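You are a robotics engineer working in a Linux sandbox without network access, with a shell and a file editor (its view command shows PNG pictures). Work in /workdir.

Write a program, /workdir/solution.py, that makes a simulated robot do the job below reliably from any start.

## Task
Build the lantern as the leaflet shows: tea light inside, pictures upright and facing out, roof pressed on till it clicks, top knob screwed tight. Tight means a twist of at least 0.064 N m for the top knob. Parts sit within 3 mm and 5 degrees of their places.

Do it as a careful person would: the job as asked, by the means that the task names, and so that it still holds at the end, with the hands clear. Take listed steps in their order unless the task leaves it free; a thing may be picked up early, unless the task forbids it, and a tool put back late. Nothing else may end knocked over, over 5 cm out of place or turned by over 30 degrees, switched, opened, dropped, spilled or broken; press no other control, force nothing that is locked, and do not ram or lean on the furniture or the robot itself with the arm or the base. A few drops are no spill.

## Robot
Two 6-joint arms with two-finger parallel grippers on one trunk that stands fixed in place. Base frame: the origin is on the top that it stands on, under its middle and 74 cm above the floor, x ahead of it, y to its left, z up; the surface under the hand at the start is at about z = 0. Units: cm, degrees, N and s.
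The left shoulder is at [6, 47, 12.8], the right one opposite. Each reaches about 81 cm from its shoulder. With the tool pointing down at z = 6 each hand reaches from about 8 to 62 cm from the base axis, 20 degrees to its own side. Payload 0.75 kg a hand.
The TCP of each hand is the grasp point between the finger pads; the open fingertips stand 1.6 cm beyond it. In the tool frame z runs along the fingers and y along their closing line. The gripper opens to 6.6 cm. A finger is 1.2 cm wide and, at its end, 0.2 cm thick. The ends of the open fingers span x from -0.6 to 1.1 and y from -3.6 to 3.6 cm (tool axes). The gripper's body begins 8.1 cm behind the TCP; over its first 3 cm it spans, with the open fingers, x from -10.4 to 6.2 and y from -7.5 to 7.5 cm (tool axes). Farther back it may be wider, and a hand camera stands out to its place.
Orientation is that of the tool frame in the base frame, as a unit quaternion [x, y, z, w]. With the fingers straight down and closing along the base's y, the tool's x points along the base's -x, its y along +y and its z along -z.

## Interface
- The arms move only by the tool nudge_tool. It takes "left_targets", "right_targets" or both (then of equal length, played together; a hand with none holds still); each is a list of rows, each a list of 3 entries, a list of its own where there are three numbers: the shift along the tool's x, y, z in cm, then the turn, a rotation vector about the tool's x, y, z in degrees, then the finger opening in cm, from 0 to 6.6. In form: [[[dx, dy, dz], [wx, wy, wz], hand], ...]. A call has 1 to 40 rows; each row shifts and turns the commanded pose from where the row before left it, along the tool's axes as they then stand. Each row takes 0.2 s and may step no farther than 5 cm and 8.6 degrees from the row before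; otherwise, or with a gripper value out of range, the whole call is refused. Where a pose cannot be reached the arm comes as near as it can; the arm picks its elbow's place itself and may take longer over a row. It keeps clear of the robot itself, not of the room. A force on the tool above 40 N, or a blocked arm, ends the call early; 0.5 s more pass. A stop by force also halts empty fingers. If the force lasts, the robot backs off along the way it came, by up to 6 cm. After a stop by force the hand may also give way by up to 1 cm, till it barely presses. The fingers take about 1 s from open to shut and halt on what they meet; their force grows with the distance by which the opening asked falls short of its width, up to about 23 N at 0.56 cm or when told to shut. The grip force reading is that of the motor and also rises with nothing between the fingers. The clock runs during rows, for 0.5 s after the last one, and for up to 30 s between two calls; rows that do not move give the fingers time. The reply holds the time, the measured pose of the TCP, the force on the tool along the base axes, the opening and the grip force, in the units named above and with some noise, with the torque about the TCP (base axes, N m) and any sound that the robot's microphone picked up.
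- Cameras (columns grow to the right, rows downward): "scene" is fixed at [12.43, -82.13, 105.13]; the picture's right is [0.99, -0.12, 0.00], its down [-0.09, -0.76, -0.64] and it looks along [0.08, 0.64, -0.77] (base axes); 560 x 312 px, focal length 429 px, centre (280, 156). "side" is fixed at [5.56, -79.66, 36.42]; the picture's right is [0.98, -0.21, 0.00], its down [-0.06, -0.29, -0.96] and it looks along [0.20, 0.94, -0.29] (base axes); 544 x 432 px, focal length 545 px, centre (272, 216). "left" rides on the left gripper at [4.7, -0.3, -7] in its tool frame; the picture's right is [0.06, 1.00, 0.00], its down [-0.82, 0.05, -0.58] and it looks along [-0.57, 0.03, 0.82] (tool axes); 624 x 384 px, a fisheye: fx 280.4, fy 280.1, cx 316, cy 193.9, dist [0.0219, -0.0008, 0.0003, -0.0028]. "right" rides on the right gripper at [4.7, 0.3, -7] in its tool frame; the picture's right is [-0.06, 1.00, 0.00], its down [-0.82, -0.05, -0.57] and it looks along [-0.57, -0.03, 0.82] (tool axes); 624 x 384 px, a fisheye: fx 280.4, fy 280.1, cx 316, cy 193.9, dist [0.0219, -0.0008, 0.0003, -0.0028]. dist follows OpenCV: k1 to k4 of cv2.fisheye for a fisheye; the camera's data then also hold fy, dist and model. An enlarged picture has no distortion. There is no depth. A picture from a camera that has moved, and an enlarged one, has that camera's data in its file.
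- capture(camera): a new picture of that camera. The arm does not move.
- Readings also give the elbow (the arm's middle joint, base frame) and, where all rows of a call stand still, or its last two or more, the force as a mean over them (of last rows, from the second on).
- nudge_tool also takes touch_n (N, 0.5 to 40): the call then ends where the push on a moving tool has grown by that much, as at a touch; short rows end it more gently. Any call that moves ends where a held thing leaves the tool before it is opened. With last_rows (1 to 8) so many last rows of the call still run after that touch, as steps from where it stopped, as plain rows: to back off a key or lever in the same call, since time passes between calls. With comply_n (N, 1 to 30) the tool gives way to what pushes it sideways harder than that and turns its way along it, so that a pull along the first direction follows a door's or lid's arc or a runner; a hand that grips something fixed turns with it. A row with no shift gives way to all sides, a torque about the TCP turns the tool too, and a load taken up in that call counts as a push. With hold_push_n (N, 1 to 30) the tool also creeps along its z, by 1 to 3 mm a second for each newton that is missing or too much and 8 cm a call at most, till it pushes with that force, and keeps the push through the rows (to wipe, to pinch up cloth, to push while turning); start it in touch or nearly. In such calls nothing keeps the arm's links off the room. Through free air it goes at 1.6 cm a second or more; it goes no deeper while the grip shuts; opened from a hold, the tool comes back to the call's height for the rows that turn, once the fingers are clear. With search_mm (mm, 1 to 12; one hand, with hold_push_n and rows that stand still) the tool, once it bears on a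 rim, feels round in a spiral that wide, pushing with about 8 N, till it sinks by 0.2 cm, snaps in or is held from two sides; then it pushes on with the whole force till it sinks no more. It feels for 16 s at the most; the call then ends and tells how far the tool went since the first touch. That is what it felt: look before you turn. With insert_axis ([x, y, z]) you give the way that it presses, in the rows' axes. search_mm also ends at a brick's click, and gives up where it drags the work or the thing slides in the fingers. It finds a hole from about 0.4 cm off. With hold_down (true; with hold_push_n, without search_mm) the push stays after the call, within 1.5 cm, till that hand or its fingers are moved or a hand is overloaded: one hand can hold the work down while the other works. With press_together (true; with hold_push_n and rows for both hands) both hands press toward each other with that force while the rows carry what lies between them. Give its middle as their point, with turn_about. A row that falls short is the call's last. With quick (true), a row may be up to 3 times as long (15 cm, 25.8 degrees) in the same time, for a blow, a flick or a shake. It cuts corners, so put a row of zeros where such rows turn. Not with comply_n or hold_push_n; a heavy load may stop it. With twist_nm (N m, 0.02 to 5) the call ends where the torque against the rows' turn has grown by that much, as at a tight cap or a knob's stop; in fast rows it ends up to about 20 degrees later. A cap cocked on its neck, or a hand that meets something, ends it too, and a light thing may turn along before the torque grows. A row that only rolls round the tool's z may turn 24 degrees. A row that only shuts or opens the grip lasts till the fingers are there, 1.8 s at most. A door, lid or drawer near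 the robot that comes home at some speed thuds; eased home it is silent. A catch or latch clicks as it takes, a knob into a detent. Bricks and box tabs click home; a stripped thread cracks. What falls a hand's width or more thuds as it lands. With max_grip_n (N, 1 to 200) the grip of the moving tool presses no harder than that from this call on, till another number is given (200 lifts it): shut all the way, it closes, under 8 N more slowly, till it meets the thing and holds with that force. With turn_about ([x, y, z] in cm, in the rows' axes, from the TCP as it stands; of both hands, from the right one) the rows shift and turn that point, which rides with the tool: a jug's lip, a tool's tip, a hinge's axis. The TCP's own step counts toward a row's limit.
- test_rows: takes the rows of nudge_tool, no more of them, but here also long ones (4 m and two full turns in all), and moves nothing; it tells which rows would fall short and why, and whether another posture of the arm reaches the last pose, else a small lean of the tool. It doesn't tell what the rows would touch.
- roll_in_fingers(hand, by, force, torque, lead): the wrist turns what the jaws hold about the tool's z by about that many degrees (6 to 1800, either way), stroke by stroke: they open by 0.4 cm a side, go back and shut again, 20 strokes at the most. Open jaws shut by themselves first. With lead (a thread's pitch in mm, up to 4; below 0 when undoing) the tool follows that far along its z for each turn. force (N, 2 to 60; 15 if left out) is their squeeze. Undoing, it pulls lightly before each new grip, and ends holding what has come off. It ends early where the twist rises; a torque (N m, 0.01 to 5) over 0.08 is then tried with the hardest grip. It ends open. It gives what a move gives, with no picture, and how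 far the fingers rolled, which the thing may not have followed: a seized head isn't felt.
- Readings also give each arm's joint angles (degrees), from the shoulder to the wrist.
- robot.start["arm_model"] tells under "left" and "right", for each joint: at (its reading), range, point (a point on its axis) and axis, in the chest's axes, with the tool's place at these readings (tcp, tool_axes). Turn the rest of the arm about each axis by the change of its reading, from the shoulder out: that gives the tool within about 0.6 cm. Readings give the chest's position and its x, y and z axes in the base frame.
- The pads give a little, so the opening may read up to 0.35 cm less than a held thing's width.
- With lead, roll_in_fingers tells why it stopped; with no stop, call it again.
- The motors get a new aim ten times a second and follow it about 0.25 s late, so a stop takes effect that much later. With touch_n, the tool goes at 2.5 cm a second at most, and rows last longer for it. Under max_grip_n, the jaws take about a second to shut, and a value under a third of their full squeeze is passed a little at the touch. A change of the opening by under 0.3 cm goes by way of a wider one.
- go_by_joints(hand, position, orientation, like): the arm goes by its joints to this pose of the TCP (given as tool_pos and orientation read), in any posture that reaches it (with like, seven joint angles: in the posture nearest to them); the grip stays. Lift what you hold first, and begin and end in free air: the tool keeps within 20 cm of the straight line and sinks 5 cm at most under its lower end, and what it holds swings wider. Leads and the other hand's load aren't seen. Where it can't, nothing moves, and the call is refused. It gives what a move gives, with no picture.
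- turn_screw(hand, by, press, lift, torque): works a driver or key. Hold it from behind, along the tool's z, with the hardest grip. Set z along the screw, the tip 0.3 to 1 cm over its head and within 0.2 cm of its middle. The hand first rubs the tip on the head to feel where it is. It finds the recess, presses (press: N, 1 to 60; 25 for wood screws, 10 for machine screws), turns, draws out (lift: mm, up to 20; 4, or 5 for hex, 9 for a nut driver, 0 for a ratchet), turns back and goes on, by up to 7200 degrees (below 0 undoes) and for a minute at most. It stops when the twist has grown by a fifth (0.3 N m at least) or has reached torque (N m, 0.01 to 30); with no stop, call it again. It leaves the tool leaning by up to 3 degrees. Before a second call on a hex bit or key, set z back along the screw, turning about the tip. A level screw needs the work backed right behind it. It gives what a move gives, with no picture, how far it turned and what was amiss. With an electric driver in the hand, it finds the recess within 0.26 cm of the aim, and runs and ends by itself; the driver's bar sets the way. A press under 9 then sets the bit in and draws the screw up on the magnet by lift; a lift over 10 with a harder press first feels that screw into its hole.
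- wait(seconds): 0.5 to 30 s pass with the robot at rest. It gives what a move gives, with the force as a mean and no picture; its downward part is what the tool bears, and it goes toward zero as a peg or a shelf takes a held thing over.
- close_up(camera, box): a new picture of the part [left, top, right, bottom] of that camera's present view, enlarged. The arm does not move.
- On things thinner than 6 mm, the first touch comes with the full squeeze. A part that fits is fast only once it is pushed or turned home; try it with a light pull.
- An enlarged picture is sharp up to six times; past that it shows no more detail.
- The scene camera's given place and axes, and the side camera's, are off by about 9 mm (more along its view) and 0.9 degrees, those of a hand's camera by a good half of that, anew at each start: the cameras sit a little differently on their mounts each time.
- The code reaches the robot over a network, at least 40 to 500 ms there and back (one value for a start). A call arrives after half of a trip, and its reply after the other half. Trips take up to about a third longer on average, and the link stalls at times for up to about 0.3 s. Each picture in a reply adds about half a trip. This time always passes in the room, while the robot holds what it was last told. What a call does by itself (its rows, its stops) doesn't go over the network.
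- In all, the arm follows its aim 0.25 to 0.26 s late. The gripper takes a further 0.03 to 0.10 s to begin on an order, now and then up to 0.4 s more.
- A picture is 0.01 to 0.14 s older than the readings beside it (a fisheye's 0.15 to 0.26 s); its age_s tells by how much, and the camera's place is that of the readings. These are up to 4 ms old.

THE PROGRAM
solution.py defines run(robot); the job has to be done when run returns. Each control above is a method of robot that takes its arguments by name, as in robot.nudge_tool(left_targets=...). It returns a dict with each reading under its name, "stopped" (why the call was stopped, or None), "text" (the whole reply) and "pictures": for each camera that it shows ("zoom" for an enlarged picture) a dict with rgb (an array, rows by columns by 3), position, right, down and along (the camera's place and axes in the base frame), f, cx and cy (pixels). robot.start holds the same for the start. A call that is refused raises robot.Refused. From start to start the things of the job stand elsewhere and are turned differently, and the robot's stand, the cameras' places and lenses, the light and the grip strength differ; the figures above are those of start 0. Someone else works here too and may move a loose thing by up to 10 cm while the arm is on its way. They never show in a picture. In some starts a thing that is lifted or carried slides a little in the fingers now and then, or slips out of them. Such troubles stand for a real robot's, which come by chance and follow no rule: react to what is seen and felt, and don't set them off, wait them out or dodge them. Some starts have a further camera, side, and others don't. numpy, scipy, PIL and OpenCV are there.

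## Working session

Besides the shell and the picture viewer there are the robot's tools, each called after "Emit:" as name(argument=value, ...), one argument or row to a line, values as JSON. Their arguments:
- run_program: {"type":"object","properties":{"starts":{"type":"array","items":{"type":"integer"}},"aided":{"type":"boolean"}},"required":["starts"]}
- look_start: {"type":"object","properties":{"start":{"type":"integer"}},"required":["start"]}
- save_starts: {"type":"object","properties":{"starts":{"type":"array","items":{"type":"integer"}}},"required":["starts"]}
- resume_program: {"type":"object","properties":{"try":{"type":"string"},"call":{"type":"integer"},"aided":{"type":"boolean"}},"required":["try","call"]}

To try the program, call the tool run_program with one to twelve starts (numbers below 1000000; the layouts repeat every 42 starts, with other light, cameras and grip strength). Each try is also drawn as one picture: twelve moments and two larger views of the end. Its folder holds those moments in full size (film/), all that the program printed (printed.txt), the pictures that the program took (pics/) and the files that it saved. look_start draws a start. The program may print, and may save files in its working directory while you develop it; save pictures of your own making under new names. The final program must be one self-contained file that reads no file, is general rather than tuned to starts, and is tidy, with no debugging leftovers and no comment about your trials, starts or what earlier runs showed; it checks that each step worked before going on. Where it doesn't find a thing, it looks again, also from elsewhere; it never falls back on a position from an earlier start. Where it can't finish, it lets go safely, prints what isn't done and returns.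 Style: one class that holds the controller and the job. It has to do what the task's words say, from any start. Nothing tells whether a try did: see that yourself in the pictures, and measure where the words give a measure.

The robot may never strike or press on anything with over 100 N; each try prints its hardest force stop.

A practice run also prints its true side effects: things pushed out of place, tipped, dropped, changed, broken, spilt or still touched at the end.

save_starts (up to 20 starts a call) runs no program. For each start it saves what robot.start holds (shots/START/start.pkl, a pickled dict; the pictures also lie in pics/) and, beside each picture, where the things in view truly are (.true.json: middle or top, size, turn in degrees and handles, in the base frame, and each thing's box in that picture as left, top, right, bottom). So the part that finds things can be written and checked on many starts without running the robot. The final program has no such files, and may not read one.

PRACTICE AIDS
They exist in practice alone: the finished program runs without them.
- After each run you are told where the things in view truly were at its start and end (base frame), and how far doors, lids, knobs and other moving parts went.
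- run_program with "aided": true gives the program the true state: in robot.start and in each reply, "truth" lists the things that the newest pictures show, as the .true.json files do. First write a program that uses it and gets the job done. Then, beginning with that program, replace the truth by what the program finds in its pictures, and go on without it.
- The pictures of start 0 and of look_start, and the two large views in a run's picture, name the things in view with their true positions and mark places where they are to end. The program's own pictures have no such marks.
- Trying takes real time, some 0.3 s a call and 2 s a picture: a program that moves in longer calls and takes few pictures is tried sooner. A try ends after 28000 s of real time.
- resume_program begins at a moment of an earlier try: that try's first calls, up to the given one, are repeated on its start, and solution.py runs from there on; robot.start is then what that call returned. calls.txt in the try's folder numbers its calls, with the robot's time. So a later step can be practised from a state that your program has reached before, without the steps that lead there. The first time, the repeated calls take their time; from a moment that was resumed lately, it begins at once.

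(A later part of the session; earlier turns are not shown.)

Emit:
run_program(
  starts=[19,24,26,27,28,29,30,31,32,33,34,35],
  aided=true,
)

```text
start 19: the program ran to its end; ended at 1241 s after 707 calls; force stops 0; side effects: none; picture: runs/032_start19/film.png
truly, at the start (base frame, cm): electric tea light middle [8.0, 18.5, 2.0], turned -149.0 degrees; picture panel middle [24.5, 35.0, 4.4], turned -90.0 degrees; picture panel middle [24.5, 25.0, 4.4], turned -90.0 degrees; picture panel middle [24.5, -5.0, 4.4], turned -90.0 degrees; picture panel middle [24.5, -15.0, 4.4], turned -90.0 degrees; lantern roof middle [27.3, 47.8, 2.8], turned 150.0 degrees; top knob middle [31.3, 15.1, 1.7], turned 178.0 degrees; stock carton middle [56.5, -44.0, 5.5], turned -85.0 degrees; filament spool middle [56.5, 64.0, 3.3], turned 36.0 degrees; lantern frame middle [19.5, 10.0, 5.1], turned -90.0 degrees
truly, at the end (base frame, cm): electric tea light middle [19.4, 10.1, 3.8], turned -150.0 degrees; picture panel middle [19.5, 13.8, 5.8], turned 179.0 degrees; picture panel middle [23.3, 10.0, 5.8], turned 89.0 degrees; picture panel middle [19.5, 6.2, 5.8], turned -1.0 degrees; picture panel middle [15.7, 10.1, 5.8], turned -91.0 degrees; lantern roof middle [19.5, 10.0, 11.9], turned 179.0 degrees; top knob middle [19.5, 10.0, 15.4], turned 92.0 degrees; lantern frame middle [19.5, 10.0, 5.1], turned -91.0 degrees; stock carton middle [56.5, -44.0, 5.5], turned -85.0 degrees
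Setback: the panel sticks above its seat
The lantern is built.
calls 707 pictures 130 cpu 52 clock 1240.4

start 24: the program ran to its end; ended at 899 s after 656 calls; force stops 0; side effects: none; picture: runs/032_start24/film.png
truly, at the start (base frame, cm): electric tea light middle [19.2, -15.7, 2.0], turned 175.0 degrees; picture panel middle [29.5, 25.0, 4.4], turned -90.0 degrees; picture panel middle [29.5, 15.0, 4.4], turned -90.0 degrees; picture panel middle [29.5, -15.0, 4.4], turned -90.0 degrees; picture panel middle [29.5, -25.0, 4.4], turned -90.0 degrees; lantern roof middle [6.8, 27.2, 2.8], turned 71.0 degrees; top knob middle [37.6, 7.5, 1.7], turned -20.0 degrees; leaflet middle [53.6, 7.7, 13.3], turned -99.0 degrees; lantern frame middle [24.5, 0.0, 5.1], turned -90.0 degrees
truly, at the end (base frame, cm): electric tea light middle [24.5, -0.1, 3.8], turned 174.0 degrees; picture panel middle [24.5, 3.8, 5.8], turned 179.0 degrees; picture panel middle [28.3, 0.0, 5.8], turned 89.0 degrees; picture panel middle [24.5, -3.8, 5.8], turned -1.0 degrees; picture panel middle [20.7, 0.1, 5.8], turned -91.0 degrees; lantern roof middle [24.5, 0.0, 11.9], turned 89.0 degrees; top knob middle [24.5, 0.0, 15.4], turned -10.0 degrees
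The lantern is built.
calls 656 pictures 129 cpu 50 clock 898.7

start 26: the program ran to its end; ended at 1092 s after 687 calls; force stops 1, the hardest at 40 N; side effects: none; picture: runs/032_start26/film.png
truly, at the start (base frame, cm): electric tea light middle [37.4, -7.4, 2.0], turned 157.0 degrees; picture panel middle [29.5, 30.0, 4.4], turned -90.0 degrees; picture panel middle [29.5, 20.0, 4.4], turned -90.0 degrees; picture panel middle [29.5, -10.0, 4.4], turned -90.0 degrees; picture panel middle [29.5, -20.0, 4.4], turned -90.0 degrees; lantern roof middle [40.5, 42.8, 2.8], turned -90.0 degrees; top knob middle [11.3, 8.2, 1.7], turned 101.0 degrees; lantern frame middle [24.5, 5.0, 5.1], turned -90.0 degrees; leaflet middle [56.0, 9.4, 13.3], turned -82.0 degrees
truly, at the end (base frame, cm): electric tea light middle [24.6, 5.0, 3.8], turned -115.0 degrees; picture panel middle [24.6, 8.8, 5.8], turned 179.0 degrees; picture panel middle [28.3, 5.0, 5.8], turned 89.0 degrees; picture panel middle [24.5, 1.2, 5.8], turned -1.0 degrees; picture panel middle [20.7, 5.0, 5.8], turned -91.0 degrees; lantern roof middle [24.5, 5.0, 11.9], turned -91.0 degrees; top knob middle [24.5, 5.0, 15.4], turned 116.0 degrees; lantern frame middle [24.5, 5.0, 5.1], turned -91.0 degrees; stock carton middle [61.5, -49.0, 5.5], turned -85.0 degrees
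Setback: the right arm was stopped
The lantern is built.
calls 687 pictures 139 cpu 50 clock 1091.8

start 27: the program ran to its end; ended at 932 s after 679 calls; force stops 0; side effects: none; picture: runs/032_start27/film.png
truly, at the start (base frame, cm): electric tea light middle [35.7, 15.4, 2.0], turned 8.0 degrees; picture panel middle [29.5, 35.0, 4.4], turned -90.0 degrees; picture panel middle [29.5, 25.0, 4.4], turned -90.0 degrees; picture panel middle [29.5, -5.0, 4.4], turned -90.0 degrees; picture panel middle [29.5, -15.0, 4.4], turned -90.0 degrees; lantern roof middle [34.6, 50.0, 2.8], turned 113.0 degrees; top knob middle [36.5, -0.9, 1.7], turned 77.0 degrees; leaflet middle [50.8, 15.6, 13.3], turned -88.0 degrees; lantern frame middle [24.5, 10.0, 5.1], turned -90.0 degrees
truly, at the end (base frame, cm): electric tea light middle [24.5, 10.1, 3.8], turned -23.0 degrees; picture panel middle [24.4, 6.2, 5.8], turned -1.0 degrees; picture panel middle [24.5, 13.8, 5.8], turned 179.0 degrees; picture panel middle [28.3, 10.0, 5.8], turned 89.0 degrees; picture panel middle [20.7, 10.1, 5.8], turned -91.0 degrees; lantern roof middle [24.5, 10.0, 11.9], turned 89.0 degrees; top knob middle [24.5, 10.0, 15.4], turned 61.0 degrees; lantern frame middle [24.5, 10.0, 5.1], turned -91.0 degrees; leaflet middle [50.8, 15.6, 13.3], turned -88.0 degrees; stock carton middle [61.5, -44.0, 5.5], turned -85.0 degrees
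Setback: the tea light is not where it was
The lantern is built.
calls 679 pictures 129 cpu 48 clock 932.2

start 28: the program ran to its end; ended at 1056 s after 645 calls; force stops 0; side effects: none; picture: runs/032_start28/film.png
truly, at the start (base frame, cm): electric tea light middle [35.5, 24.3, 2.0], turned 100.0 degrees; picture panel middle [29.5, 30.0, 4.4], turned -90.0 degrees; picture panel middle [29.5, 20.0, 4.4], turned -90.0 degrees; picture panel middle [29.5, -10.0, 4.4], turned -90.0 degrees; picture panel middle [29.5, -20.0, 4.4], turned -90.0 degrees; lantern roof middle [21.6, 42.9, 2.8], turned -111.0 degrees; top knob middle [18.8, 25.2, 1.7], turned 82.0 degrees; stock carton middle [61.5, -49.0, 5.5], turned -85.0 degrees; leaflet middle [55.3, 13.1, 13.3], turned -100.0 degrees; lantern frame middle [24.5, 5.0, 5.1], turned -90.0 degrees; filament spool middle [61.5, 59.0, 3.3], turned 36.0 degrees
truly, at the end (base frame, cm): electric tea light middle [24.6, 5.0, 3.8], turned -81.0 degrees; picture panel middle [24.6, 8.8, 5.8], turned 180.0 degrees; picture panel middle [28.4, 5.0, 5.8], turned 90.0 degrees; picture panel middle [24.5, 1.1, 5.8], turned 0.0 degrees; picture panel middle [20.7, 5.0, 5.8], turned -90.0 degrees; lantern roof middle [24.5, 5.0, 11.9], turned -90.0 degrees; top knob middle [24.5, 5.0, 15.4], turned 152.0 degrees; lantern frame middle [24.5, 5.0, 5.1], turned -90.0 degrees; leaflet middle [55.3, 13.1, 13.3], turned -100.0 degrees
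The lantern is built.
calls 645 pictures 118 cpu 45 clock 1055.5

start 29: the program ran to its end; ended at 1016 s after 692 calls; force stops 0; side effects: none; picture: runs/032_start29/film.png
truly, at the start (base frame, cm): electric tea light middle [24.7, 35.4, 2.0], turned 169.0 degrees; picture panel middle [24.5, 25.0, 4.4], turned -90.0 degrees; picture panel middle [24.5, 15.0, 4.4], turned -90.0 degrees; picture panel middle [24.5, -15.0, 4.4], turned -90.0 degrees; picture panel middle [24.5, -25.0, 4.4], turned -90.0 degrees; lantern roof middle [2.7, 15.1, 2.8], turned -73.0 degrees; top knob middle [1.9, -9.1, 1.7], turned 153.0 degrees; lantern frame middle [19.5, 0.0, 5.1], turned -90.0 degrees; leaflet middle [52.8, 0.7, 13.3], turned -100.0 degrees
truly, at the end (base frame, cm): electric tea light middle [19.4, -0.1, 3.8], turned 137.0 degrees; picture panel middle [19.5, 3.8, 5.8], turned 179.0 degrees; picture panel middle [23.3, -0.1, 5.8], turned 89.0 degrees; picture panel middle [19.4, -3.8, 5.8], turned -1.0 degrees; picture panel middle [15.7, 0.0, 5.8], turned -91.0 degrees; lantern roof middle [19.5, 0.0, 11.9], turned -91.0 degrees; top knob middle [19.5, 0.0, 15.4], turned 69.0 degrees; stock carton middle [56.5, -54.0, 5.5], turned -85.0 degrees; filament spool middle [56.5, 54.0, 3.3], turned 36.0 degrees
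The lantern is built.
calls 692 pictures 125 cpu 50 clock 1016.3

start 30: the program ran to its end; ended at 1247 s after 885 calls; force stops 0; side effects: none; picture: runs/032_start30/film.png
truly, at the start (base frame, cm): electric tea light middle [29.7, 21.9, 2.0], turned 7.0 degrees; picture panel middle [24.5, 30.0, 4.4], turned -90.0 degrees; picture panel middle [24.5, 20.0, 4.4], turned -90.0 degrees; picture panel middle [24.5, -10.0, 4.4], turned -90.0 degrees; picture panel middle [24.5, -20.0, 4.4], turned -90.0 degrees; lantern roof middle [33.5, 44.0, 2.8], turned -70.0 degrees; top knob middle [29.6, 10.6, 1.7], turned -118.0 degrees; lantern frame middle [19.5, 5.0, 5.1], turned -90.0 degrees; leaflet middle [46.6, 7.4, 13.3], turned -92.0 degrees; filament spool middle [56.5, 59.0, 3.3], turned 36.0 degrees
truly, at the end (base frame, cm): electric tea light middle [19.3, 5.0, 3.8], turned -156.0 degrees; picture panel middle [19.4, 8.9, 5.8], turned -180.0 degrees; picture panel middle [23.2, 5.1, 5.8], turned 90.0 degrees; picture panel middle [19.4, 1.2, 5.8], turned 0.0 degrees; picture panel middle [6.1, -5.4, 0.2], turned -43.0 degrees; lantern roof middle [19.4, 5.1, 11.9], turned -90.0 degrees; top knob middle [19.4, 5.1, 15.4], turned 100.0 degrees; stock carton middle [56.5, -49.0, 5.5], turned -85.0 degrees; lantern frame middle [19.4, 5.1, 5.1], turned -90.0 degrees; leaflet middle [46.6, 7.4, 13.3], turned -92.0 degrees
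Setback: the panel sits too high
Setback: the frame can't be seen in its place
Setback: the panel sticks above its seat
Setback: the panel sticks above its seat
Setback: the panel sticks above its seat
Setback: the panel sticks above its seat
The lantern is built.
calls 885 pictures 185 cpu 81 clock 1247.3

start 31: the program ran to its end; ended at 275 s after 176 calls; force stops 1, the hardest at 40 N; side effects: none; picture: runs/032_start31/film.png
truly, at the start (base frame, cm): electric tea light middle [13.0, 18.0, 2.0], turned 82.0 degrees; picture panel middle [29.5, 20.0, 4.4], turned -90.0 degrees; picture panel middle [29.5, 10.0, 4.4], turned -90.0 degrees; picture panel middle [29.5, -20.0, 4.4], turned -90.0 degrees; picture panel middle [29.5, -30.0, 4.4], turned -90.0 degrees; lantern roof middle [12.3, 33.9, 2.8], turned -83.0 degrees; top knob middle [40.2, 12.5, 1.7], turned 17.0 degrees; leaflet middle [50.1, -16.8, 13.3], turned -84.0 degrees; lantern frame middle [24.5, -5.0, 5.1], turned -90.0 degrees
truly, at the end (base frame, cm): electric tea light middle [12.7, 19.3, 2.0], turned 60.0 degrees; picture panel middle [29.5, 20.0, 4.4], turned -90.0 degrees; picture panel middle [29.5, 10.0, 4.4], turned -90.0 degrees; picture panel middle [29.5, -20.0, 4.4], turned -90.0 degrees; picture panel middle [29.5, -30.0, 4.4], turned -90.0 degrees; lantern roof middle [12.3, 33.9, 2.8], turned -83.0 degrees; top knob middle [40.2, 12.5, 1.7], turned 17.0 degrees; leaflet middle [50.1, -16.8, 13.3], turned -84.0 degrees; lantern frame middle [24.6, -5.0, 5.1], turned -90.0 degrees
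Setback: the left arm was stopped
Setback: the left arm was stopped
Setback: the left arm was stopped
Setback: the left arm was stopped
Setback: the frame can't be seen in its place
Setback: the left arm can't reach
Not done: tea light, panel, panel, panel, panel, roof, top knob, tightening
calls 176 pictures 59 cpu 33 clock 274.5

start 32: the program ran to its end; ended at 910 s after 676 calls; force stops 0; side effects: none; picture: runs/032_start32/film.png
truly, at the start (base frame, cm): electric tea light middle [12.1, 1.8, 2.0], turned -151.0 degrees; picture panel middle [29.5, 40.0, 4.4], turned -90.0 degrees; picture panel middle [29.5, 30.0, 4.4], turned -90.0 degrees; picture panel middle [29.5, 0.0, 4.4], turned -90.0 degrees; picture panel middle [29.5, -10.0, 4.4], turned -90.0 degrees; lantern roof middle [10.4, 30.6, 2.8], turned -29.0 degrees; top knob middle [25.8, -12.6, 1.7], turned -125.0 degrees; leaflet middle [49.9, 19.7, 13.3], turned -107.0 degrees; lantern frame middle [24.5, 15.0, 5.1], turned -90.0 degrees; stock carton middle [61.5, -39.0, 5.5], turned -85.0 degrees
truly, at the end (base frame, cm): electric tea light middle [24.4, 15.0, 3.8], turned 177.0 degrees; picture panel middle [24.5, 18.8, 5.8], turned 179.0 degrees; picture panel middle [28.3, 14.9, 5.8], turned 89.0 degrees; picture panel middle [24.4, 11.2, 5.8], turned -1.0 degrees; picture panel middle [20.7, 15.1, 5.8], turned -91.0 degrees; lantern roof middle [24.5, 15.0, 11.9], turned 89.0 degrees; top knob middle [24.5, 15.0, 15.4], turned -49.0 degrees; lantern frame middle [24.5, 15.0, 5.1], turned -91.0 degrees; leaflet middle [49.9, 19.7, 13.3], turned -107.0 degrees; stock carton middle [61.5, -39.0, 5.5], turned -85.0 degrees
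The lantern is built.
calls 676 pictures 119 cpu 50 clock 910.3

start 33: the program ran to its end; ended at 983 s after 644 calls; force stops 0; side effects: none; picture: runs/032_start33/film.png
truly, at the start (base frame, cm): electric tea light middle [15.6, -10.2, 2.0], turned 37.0 degrees; picture panel middle [29.5, 30.0, 4.4], turned -90.0 degrees; picture panel middle [29.5, 20.0, 4.4], turned -90.0 degrees; picture panel middle [29.5, -10.0, 4.4], turned -90.0 degrees; picture panel middle [29.5, -20.0, 4.4], turned -90.0 degrees; lantern roof middle [28.1, 52.5, 2.8], turned -103.0 degrees; top knob middle [35.3, -6.6, 1.7], turned 29.0 degrees; lantern frame middle [24.5, 5.0, 5.1], turned -90.0 degrees; leaflet middle [53.3, 13.0, 13.3], turned -103.0 degrees; stock carton middle [61.5, -49.0, 5.5], turned -85.0 degrees
truly, at the end (base frame, cm): electric tea light middle [24.6, 5.0, 3.8], turned 127.0 degrees; picture panel middle [24.6, 8.8, 5.8], turned 180.0 degrees; picture panel middle [28.3, 5.0, 5.8], turned 90.0 degrees; picture panel middle [24.5, 1.2, 5.8], turned 0.0 degrees; picture panel middle [20.8, 5.0, 5.8], turned -90.0 degrees; lantern roof middle [24.5, 5.0, 11.9], turned -90.0 degrees; top knob middle [24.5, 5.0, 15.4], turned -66.0 degrees; lantern frame middle [24.5, 5.0, 5.1], turned -90.0 degrees; leaflet middle [53.3, 13.0, 13.3], turned -103.0 degrees
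The lantern is built.
calls 644 pictures 121 cpu 53 clock 982.5

start 34: the program ran to its end; ended at 915 s after 642 calls; force stops 0; side effects: none; picture: runs/032_start34/film.png
truly, at the start (base frame, cm): electric tea light middle [40.6, 31.9, 2.0], turned -147.0 degrees; picture panel middle [24.5, 35.0, 4.4], turned -90.0 degrees; picture panel middle [24.5, 25.0, 4.4], turned -90.0 degrees; picture panel middle [24.5, -5.0, 4.4], turned -90.0 degrees; picture panel middle [24.5, -15.0, 4.4], turned -90.0 degrees; lantern roof middle [26.0, 49.7, 2.8], turned 78.0 degrees; top knob middle [29.9, 21.1, 1.7], turned -165.0 degrees; stock carton middle [56.5, -44.0, 5.5], turned -85.0 degrees; lantern frame middle [19.5, 10.0, 5.1], turned -90.0 degrees
truly, at the end (base frame, cm): electric tea light middle [19.5, 9.9, 3.8], turned -152.0 degrees; picture panel middle [19.5, 13.8, 5.8], turned 179.0 degrees; picture panel middle [23.3, 10.0, 5.8], turned 89.0 degrees; picture panel middle [19.4, 6.2, 5.8], turned -1.0 degrees; picture panel middle [15.7, 10.1, 5.8], turned -91.0 degrees; lantern roof middle [19.5, 10.0, 11.9], turned 89.0 degrees; top knob middle [19.5, 10.0, 15.4], turned -102.0 degrees; lantern frame middle [19.5, 10.0, 5.1], turned -91.0 degrees; stock carton middle [56.5, -44.0, 5.5], turned -85.0 degrees
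The lantern is built.
calls 642 pictures 118 cpu 46 clock 915.3

start 35: the program ran to its end; ended at 972 s after 642 calls; force stops 0; side effects: none; picture: runs/032_start35/film.png
truly, at the start (base frame, cm): electric tea light middle [7.2, -18.8, 2.0], turned -40.0 degrees; picture panel middle [24.5, 25.0, 4.4], turned -90.0 degrees; picture panel middle [24.5, 15.0, 4.4], turned -90.0 degrees; picture panel middle [24.5, -15.0, 4.4], turned -90.0 degrees; picture panel middle [24.5, -25.0, 4.4], turned -90.0 degrees; lantern roof middle [8.3, 31.3, 2.8], turned 43.0 degrees; top knob middle [31.9, -28.8, 1.7], turned 142.0 degrees; filament spool middle [56.5, 54.0, 3.3], turned 36.0 degrees; stock carton middle [56.5, -54.0, 5.5], turned -85.0 degrees; leaflet middle [44.7, 7.1, 13.3], turned -93.0 degrees
truly, at the end (base frame, cm): electric tea light middle [19.5, 0.0, 3.8], turned -40.0 degrees; picture panel middle [19.6, 3.8, 5.8], turned 179.0 degrees; picture panel middle [23.3, -0.1, 5.8], turned 89.0 degrees; picture panel middle [19.5, -3.8, 5.8], turned -1.0 degrees; picture panel middle [15.7, 0.1, 5.8], turned -91.0 degrees; lantern roof middle [19.5, 0.0, 11.9], turned 89.0 degrees; top knob middle [19.5, 0.0, 15.4], turned -2.0 degrees; leaflet middle [44.7, 7.1, 13.3], turned -93.0 degrees; stock carton middle [56.5, -54.0, 5.5], turned -85.0 degrees; filament spool middle [56.5, 54.0, 3.3], turned 36.0 degrees; lantern frame middle [19.5, 0.0, 5.1], turned -91.0 degrees
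The lantern is built.
calls 642 pictures 122 cpu 46 clock 972.0
```

```bash
cd /workdir; awk '/grasp tea/{f=1} f' runs/032_start31/log.txt | grep -v "TRUE\|File\|\^\^\|~~\|Traceback\|^   $" | sed -n '1,62p' | cut -c1-185
```

```text
## [21] grasp tea light left at [10.97 21.51  0.    0.01  0.01 -0.  ] grip [  0.21   0.     2.68   0.   175.     0.  ]
   m[24] l f466 rack      ok sup 0.98 n 33 chi 10 [ 0.97 -0.5   1.18 -0.05 -1.92 -1.23]
   m[24] l f466 tea light ok sup 0.82 n 169 chi 46 [ 0.8  -0.83  0.25  1.24  1.64  1.27]
    st[25] -1.25 off [-0.95  0.46  4.26 -0.18  0.31  0.56] lag [ 0.05  0.09 -0.19] F [-0.1, 0.6, 2.3] 5.9
    st[26] -0.45 off [-0.36  0.33  3.83  0.14  0.26  0.03] lag [ 0.05 -0.07 -0.19] F [-1.1, 3.3, 1.5] 5.9
    st[27] -0.20 off [-0.16  0.21  3.5   0.35  0.24  0.05] lag [ 0.07 -0.15 -0.04] F [-0.8, 5.3, 1.1] 5.9
   m[28] l f371 rack      ok sup 0.98 n 74 chi 5 [ 0.44  0.05  0.14  0.11 -0.2   0.15]
   m[28] l f371 tea light ok sup 0.82 n 170 chi 19 [-0.33 -0.13  0.37  0.26  0.95  0.23]
    st[29] -0.94 off [ 0.11 -0.12  2.42 -0.28 -0.43 -0.33] lag [-0.08  0.07 -0.31] F [-1.3, 0.4, 3.1] 5.9
    st[30] -0.55 off [ 0.16 -0.29  1.96 -0.41 -0.46 -0.08] lag [-0.17  0.28 -0.36] F [0.5, -1.1, 3.5] 5.9
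    st[31] -0.27 off [ 0.11 -0.16  1.73 -0.42 -0.02 -0.18] lag [-0.22  0.29 -0.4 ] F [-0.6, -1.2, 4.9] 5.9
    st[32] -0.20 off [ 0.06 -0.01  1.57 -0.08 -0.02 -0.04] lag [-0.23  0.24 -0.43] F [1.1, -2.0, 3.9] 5.9
    st[33] -0.20 off [0.04 0.05 1.32 0.03 0.08 0.09] lag [-0.25  0.17 -0.36] F [0.3, 0.1, 3.0] 5.9
   m[34] l f372 rack      ok sup 0.97 n 74 chi 3 [ 0.28 -0.04  0.2  -0.1  -0.2   0.04]
   m[34] l f372 tea light ok sup 0.85 n 162 chi 9 [-0.14 -0.04  0.18  0.12  0.64  0.18]
    st[35] -0.61 off [-0.11  0.    0.57  0.23 -0.19 -0.  ] lag [-0.12  0.23 -0.51] F [0.6, -0.5, 3.6] 5.9
    st[36] -0.34 off [-0.05 -0.21  0.24 -0.24 -0.1  -0.11] lag [-0.1   0.4  -0.49] F [-0.7, -2.4, 3.8] 5.9
    st[37] -0.20 off [ 0.02 -0.09  0.07 -0.24 -0.1  -0.1 ] lag [-0.13  0.4  -0.51] F [0.3, -2.4, 3.8] 5.9
    st[38] -0.20 off [-0.03  0.08 -0.3   0.31  0.13  0.17] lag [-0.09  0.28 -0.3 ] F [0.0, 1.5, 0.8] 5.9
    st[40]  1.00 off [-0.09  0.53  0.48  1.16  0.26  0.05] lag [ 0.   -0.27  0.31] F [-1.0, 1.8, -4.9] 3.55
    st[41]  4.00 off [ 0.04  0.29  4.56  0.88  0.2  -0.12] lag [ 0.02 -0.45  0.43] F [-0.3, -0.2, -5.8] 3.55
  route spare right -0.8
   m[44] l f581 nest      NO sup 0.30 n 63 chi 7 [-0.34 -1.6  -0.86 -0.71  0.66 -0.71]
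   m[44] l f581 frame     NO sup 0.10 n 335 chi 4 [ 0.48  1.43 -0.66  0.69  0.61  1.84]
   m[44] l f581 tea light ok sup 0.66 n 106 chi 0 [0.08 0.02 0.15 0.41 0.96 0.  ]
   m[45] r f495 nest      ok sup 0.82 n 191 chi 6 [ 0.23  0.08  0.78  1.29 -0.73 -0.55]
   m[45] r f495 frame     NO sup 0.84 n 411 chi 78 [ 0.27  0.13 -0.27 -0.72  0.06 -0.18]
       try: step(*a)
       arm = self.carry(self.light)
       self.watch(arm, thing)
       ok = super().watch(arm, thing); print(f'   W[{s.robot.n}]', thing.name, ok, tw(inv(s.frame.pose @ thing.goal) @ thing.pose), 'hand', tw(inv(arm.pose) @ thing.pose)[:3], (inv(arm.
       raise RuntimeError("the frame can't be seen in its place")
   RuntimeError: the frame can't be seen in its place
Setback: the frame can't be seen in its place
== checkpoint b45 call 45 clock 93.3
    st[46]  1.00 off [-0.03  0.04  0.93 -0.08  0.07 -0.04] lag [ 0.1  -0.06 -0.1 ] F [-6.8, 19.5, -5.3] 3.55
   ().back_off(); s.truth()
       self.lift(arm, min(ceiling - arm.pose[2, 3], 10))
       self.steer(arm, inv(start) @ upright, upright, rise)
       super().steer(arm, anchor, target, rise, *a); o = s.offset(arm, anchor, target)
       self.move(arm, target @ exp(aim) @ inv(anchor))
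       raise RuntimeError(f"the {arm.name} arm can't reach")
   RuntimeError: the left arm can't reach
Setback: the left arm can't reach
   m[49] l f500 nest      NO sup 0.32 n 42 chi 11 [ 0.27 -0.68 -1.4   1.29  0.87 -4.05]
   m[49] l f500 frame     NO sup 0.12 n 392 chi 5 [ 0.26  1.32 -1.73  2.48  0.81  1.63]
   m[49] l f500 tea light ok sup 0.67 n 123 chi 0 [-0.02  0.01  0.02 -0.18  0.69  0.  ]
   m[50] r f549 nest      ok sup 0.80 n 170 chi 0 [ 0.02 -0.1  -0.05 -0.19 -0.09 -0.11]
   m[50] r f549 frame     NO sup 0.84 n 405 chi 65 [ 0.27  0.13 -0.27 -0.73  0.12 -0.17]
   m[50] r f549 tea light NO sup 0.26 n 88 chi 8 [ 0.06  0.02 -2.64 -2.11 -1.04  0.01]
       try: step(*a)
       arm = self.carry(self.light)
       self.watch(arm, thing)
       ok = super().watch(arm, thing); print(f'   W[{s.robot.n}]', thing.name, ok, tw(inv(s.frame.pose @ thing.goal) @ thing.pose), 'hand', tw(inv(arm.pose) @ thing.pose)[:3], (inv(arm.
       raise RuntimeError("the frame can't be seen in its place")
   RuntimeError: the frame can't be seen in its place
Setback: the frame can't be seen in its place
== checkpoint b50 call 50 clock 100.9
    st[51]  1.00 off [-0.1   0.17  0.75  0.16  0.17  0.04] lag [-0.11 -0.11  0.83] F [-4.6, 11.0, -5.2] 3.55
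   ().back_off(); s.truth()
       self.lift(arm, min(ceiling - arm.pose[2, 3], 10))
       self.steer(arm, inv(start) @ upright, upright, rise)
```

```bash
cd /workdir && n=$(grep -n "Setback" runs/032_start26/log.txt | head -1 | cut -d: -f1); sed -n "$((n-32)),$((n))p" runs/032_start26/log.txt | grep -v "TRUE\|\^\^\|~~\|Traceback\|^   $" | cut -c1-260
```

```text
## [284] look_out left [16. 14. 24.]
   m[286] l f280 fingers   ok sup 0.82 n 48 chi 0 [-0.01  0.    0.01  0.02  0.03  0.  ]
   m[286] l f280 frame     ok sup 0.83 n 193 chi 15 [-0.44  0.17 -0.05  0.87  1.52  0.02]
   m[286] l f280 nest      ok sup 0.92 n 118 chi 19 [ 0.26 -0.08 -0.    0.06 -0.26 -0.08]
   m[286] l f280 rack      ok sup 0.81 n 26 chi 6 [ 0.14 -0.12  0.03 -0.03 -0.07 -0.16]
## [286] look_out right [ 16. -14.  24.]
  [287] nudge_tool: stopped in row 5 (right hand): the force on the tool passed its limit at 40 N (the readings are from after the stop); the commanded pose is now the measured one stops so far: 1, the hardest at 40 N | stopped in row 5 (right hand): the force
   ind(thing)
     File "solution.py", line 1065, in find
       self.look_out(arm, pose)
     File "solution.py", line 1466, in look_out
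       print(f'## [{s.robot.n}] look_out', arm.name, pose[:3, 3]); return super().look_out(arm, pose)
     File "solution.py", line 1035, in look_out
       self.travel(arm, angles)
     File "solution.py", line 883, in travel
       self.send(arm, [shift(z=0.3) @ forward(arm, step)[0] for step in path], stride=3.5, rest=2)
     File "solution.py", line 825, in send
       raise RuntimeError(f"the {arm.name} arm was stopped")
   RuntimeError: the right arm was stopped
Setback: the right arm was stopped
```

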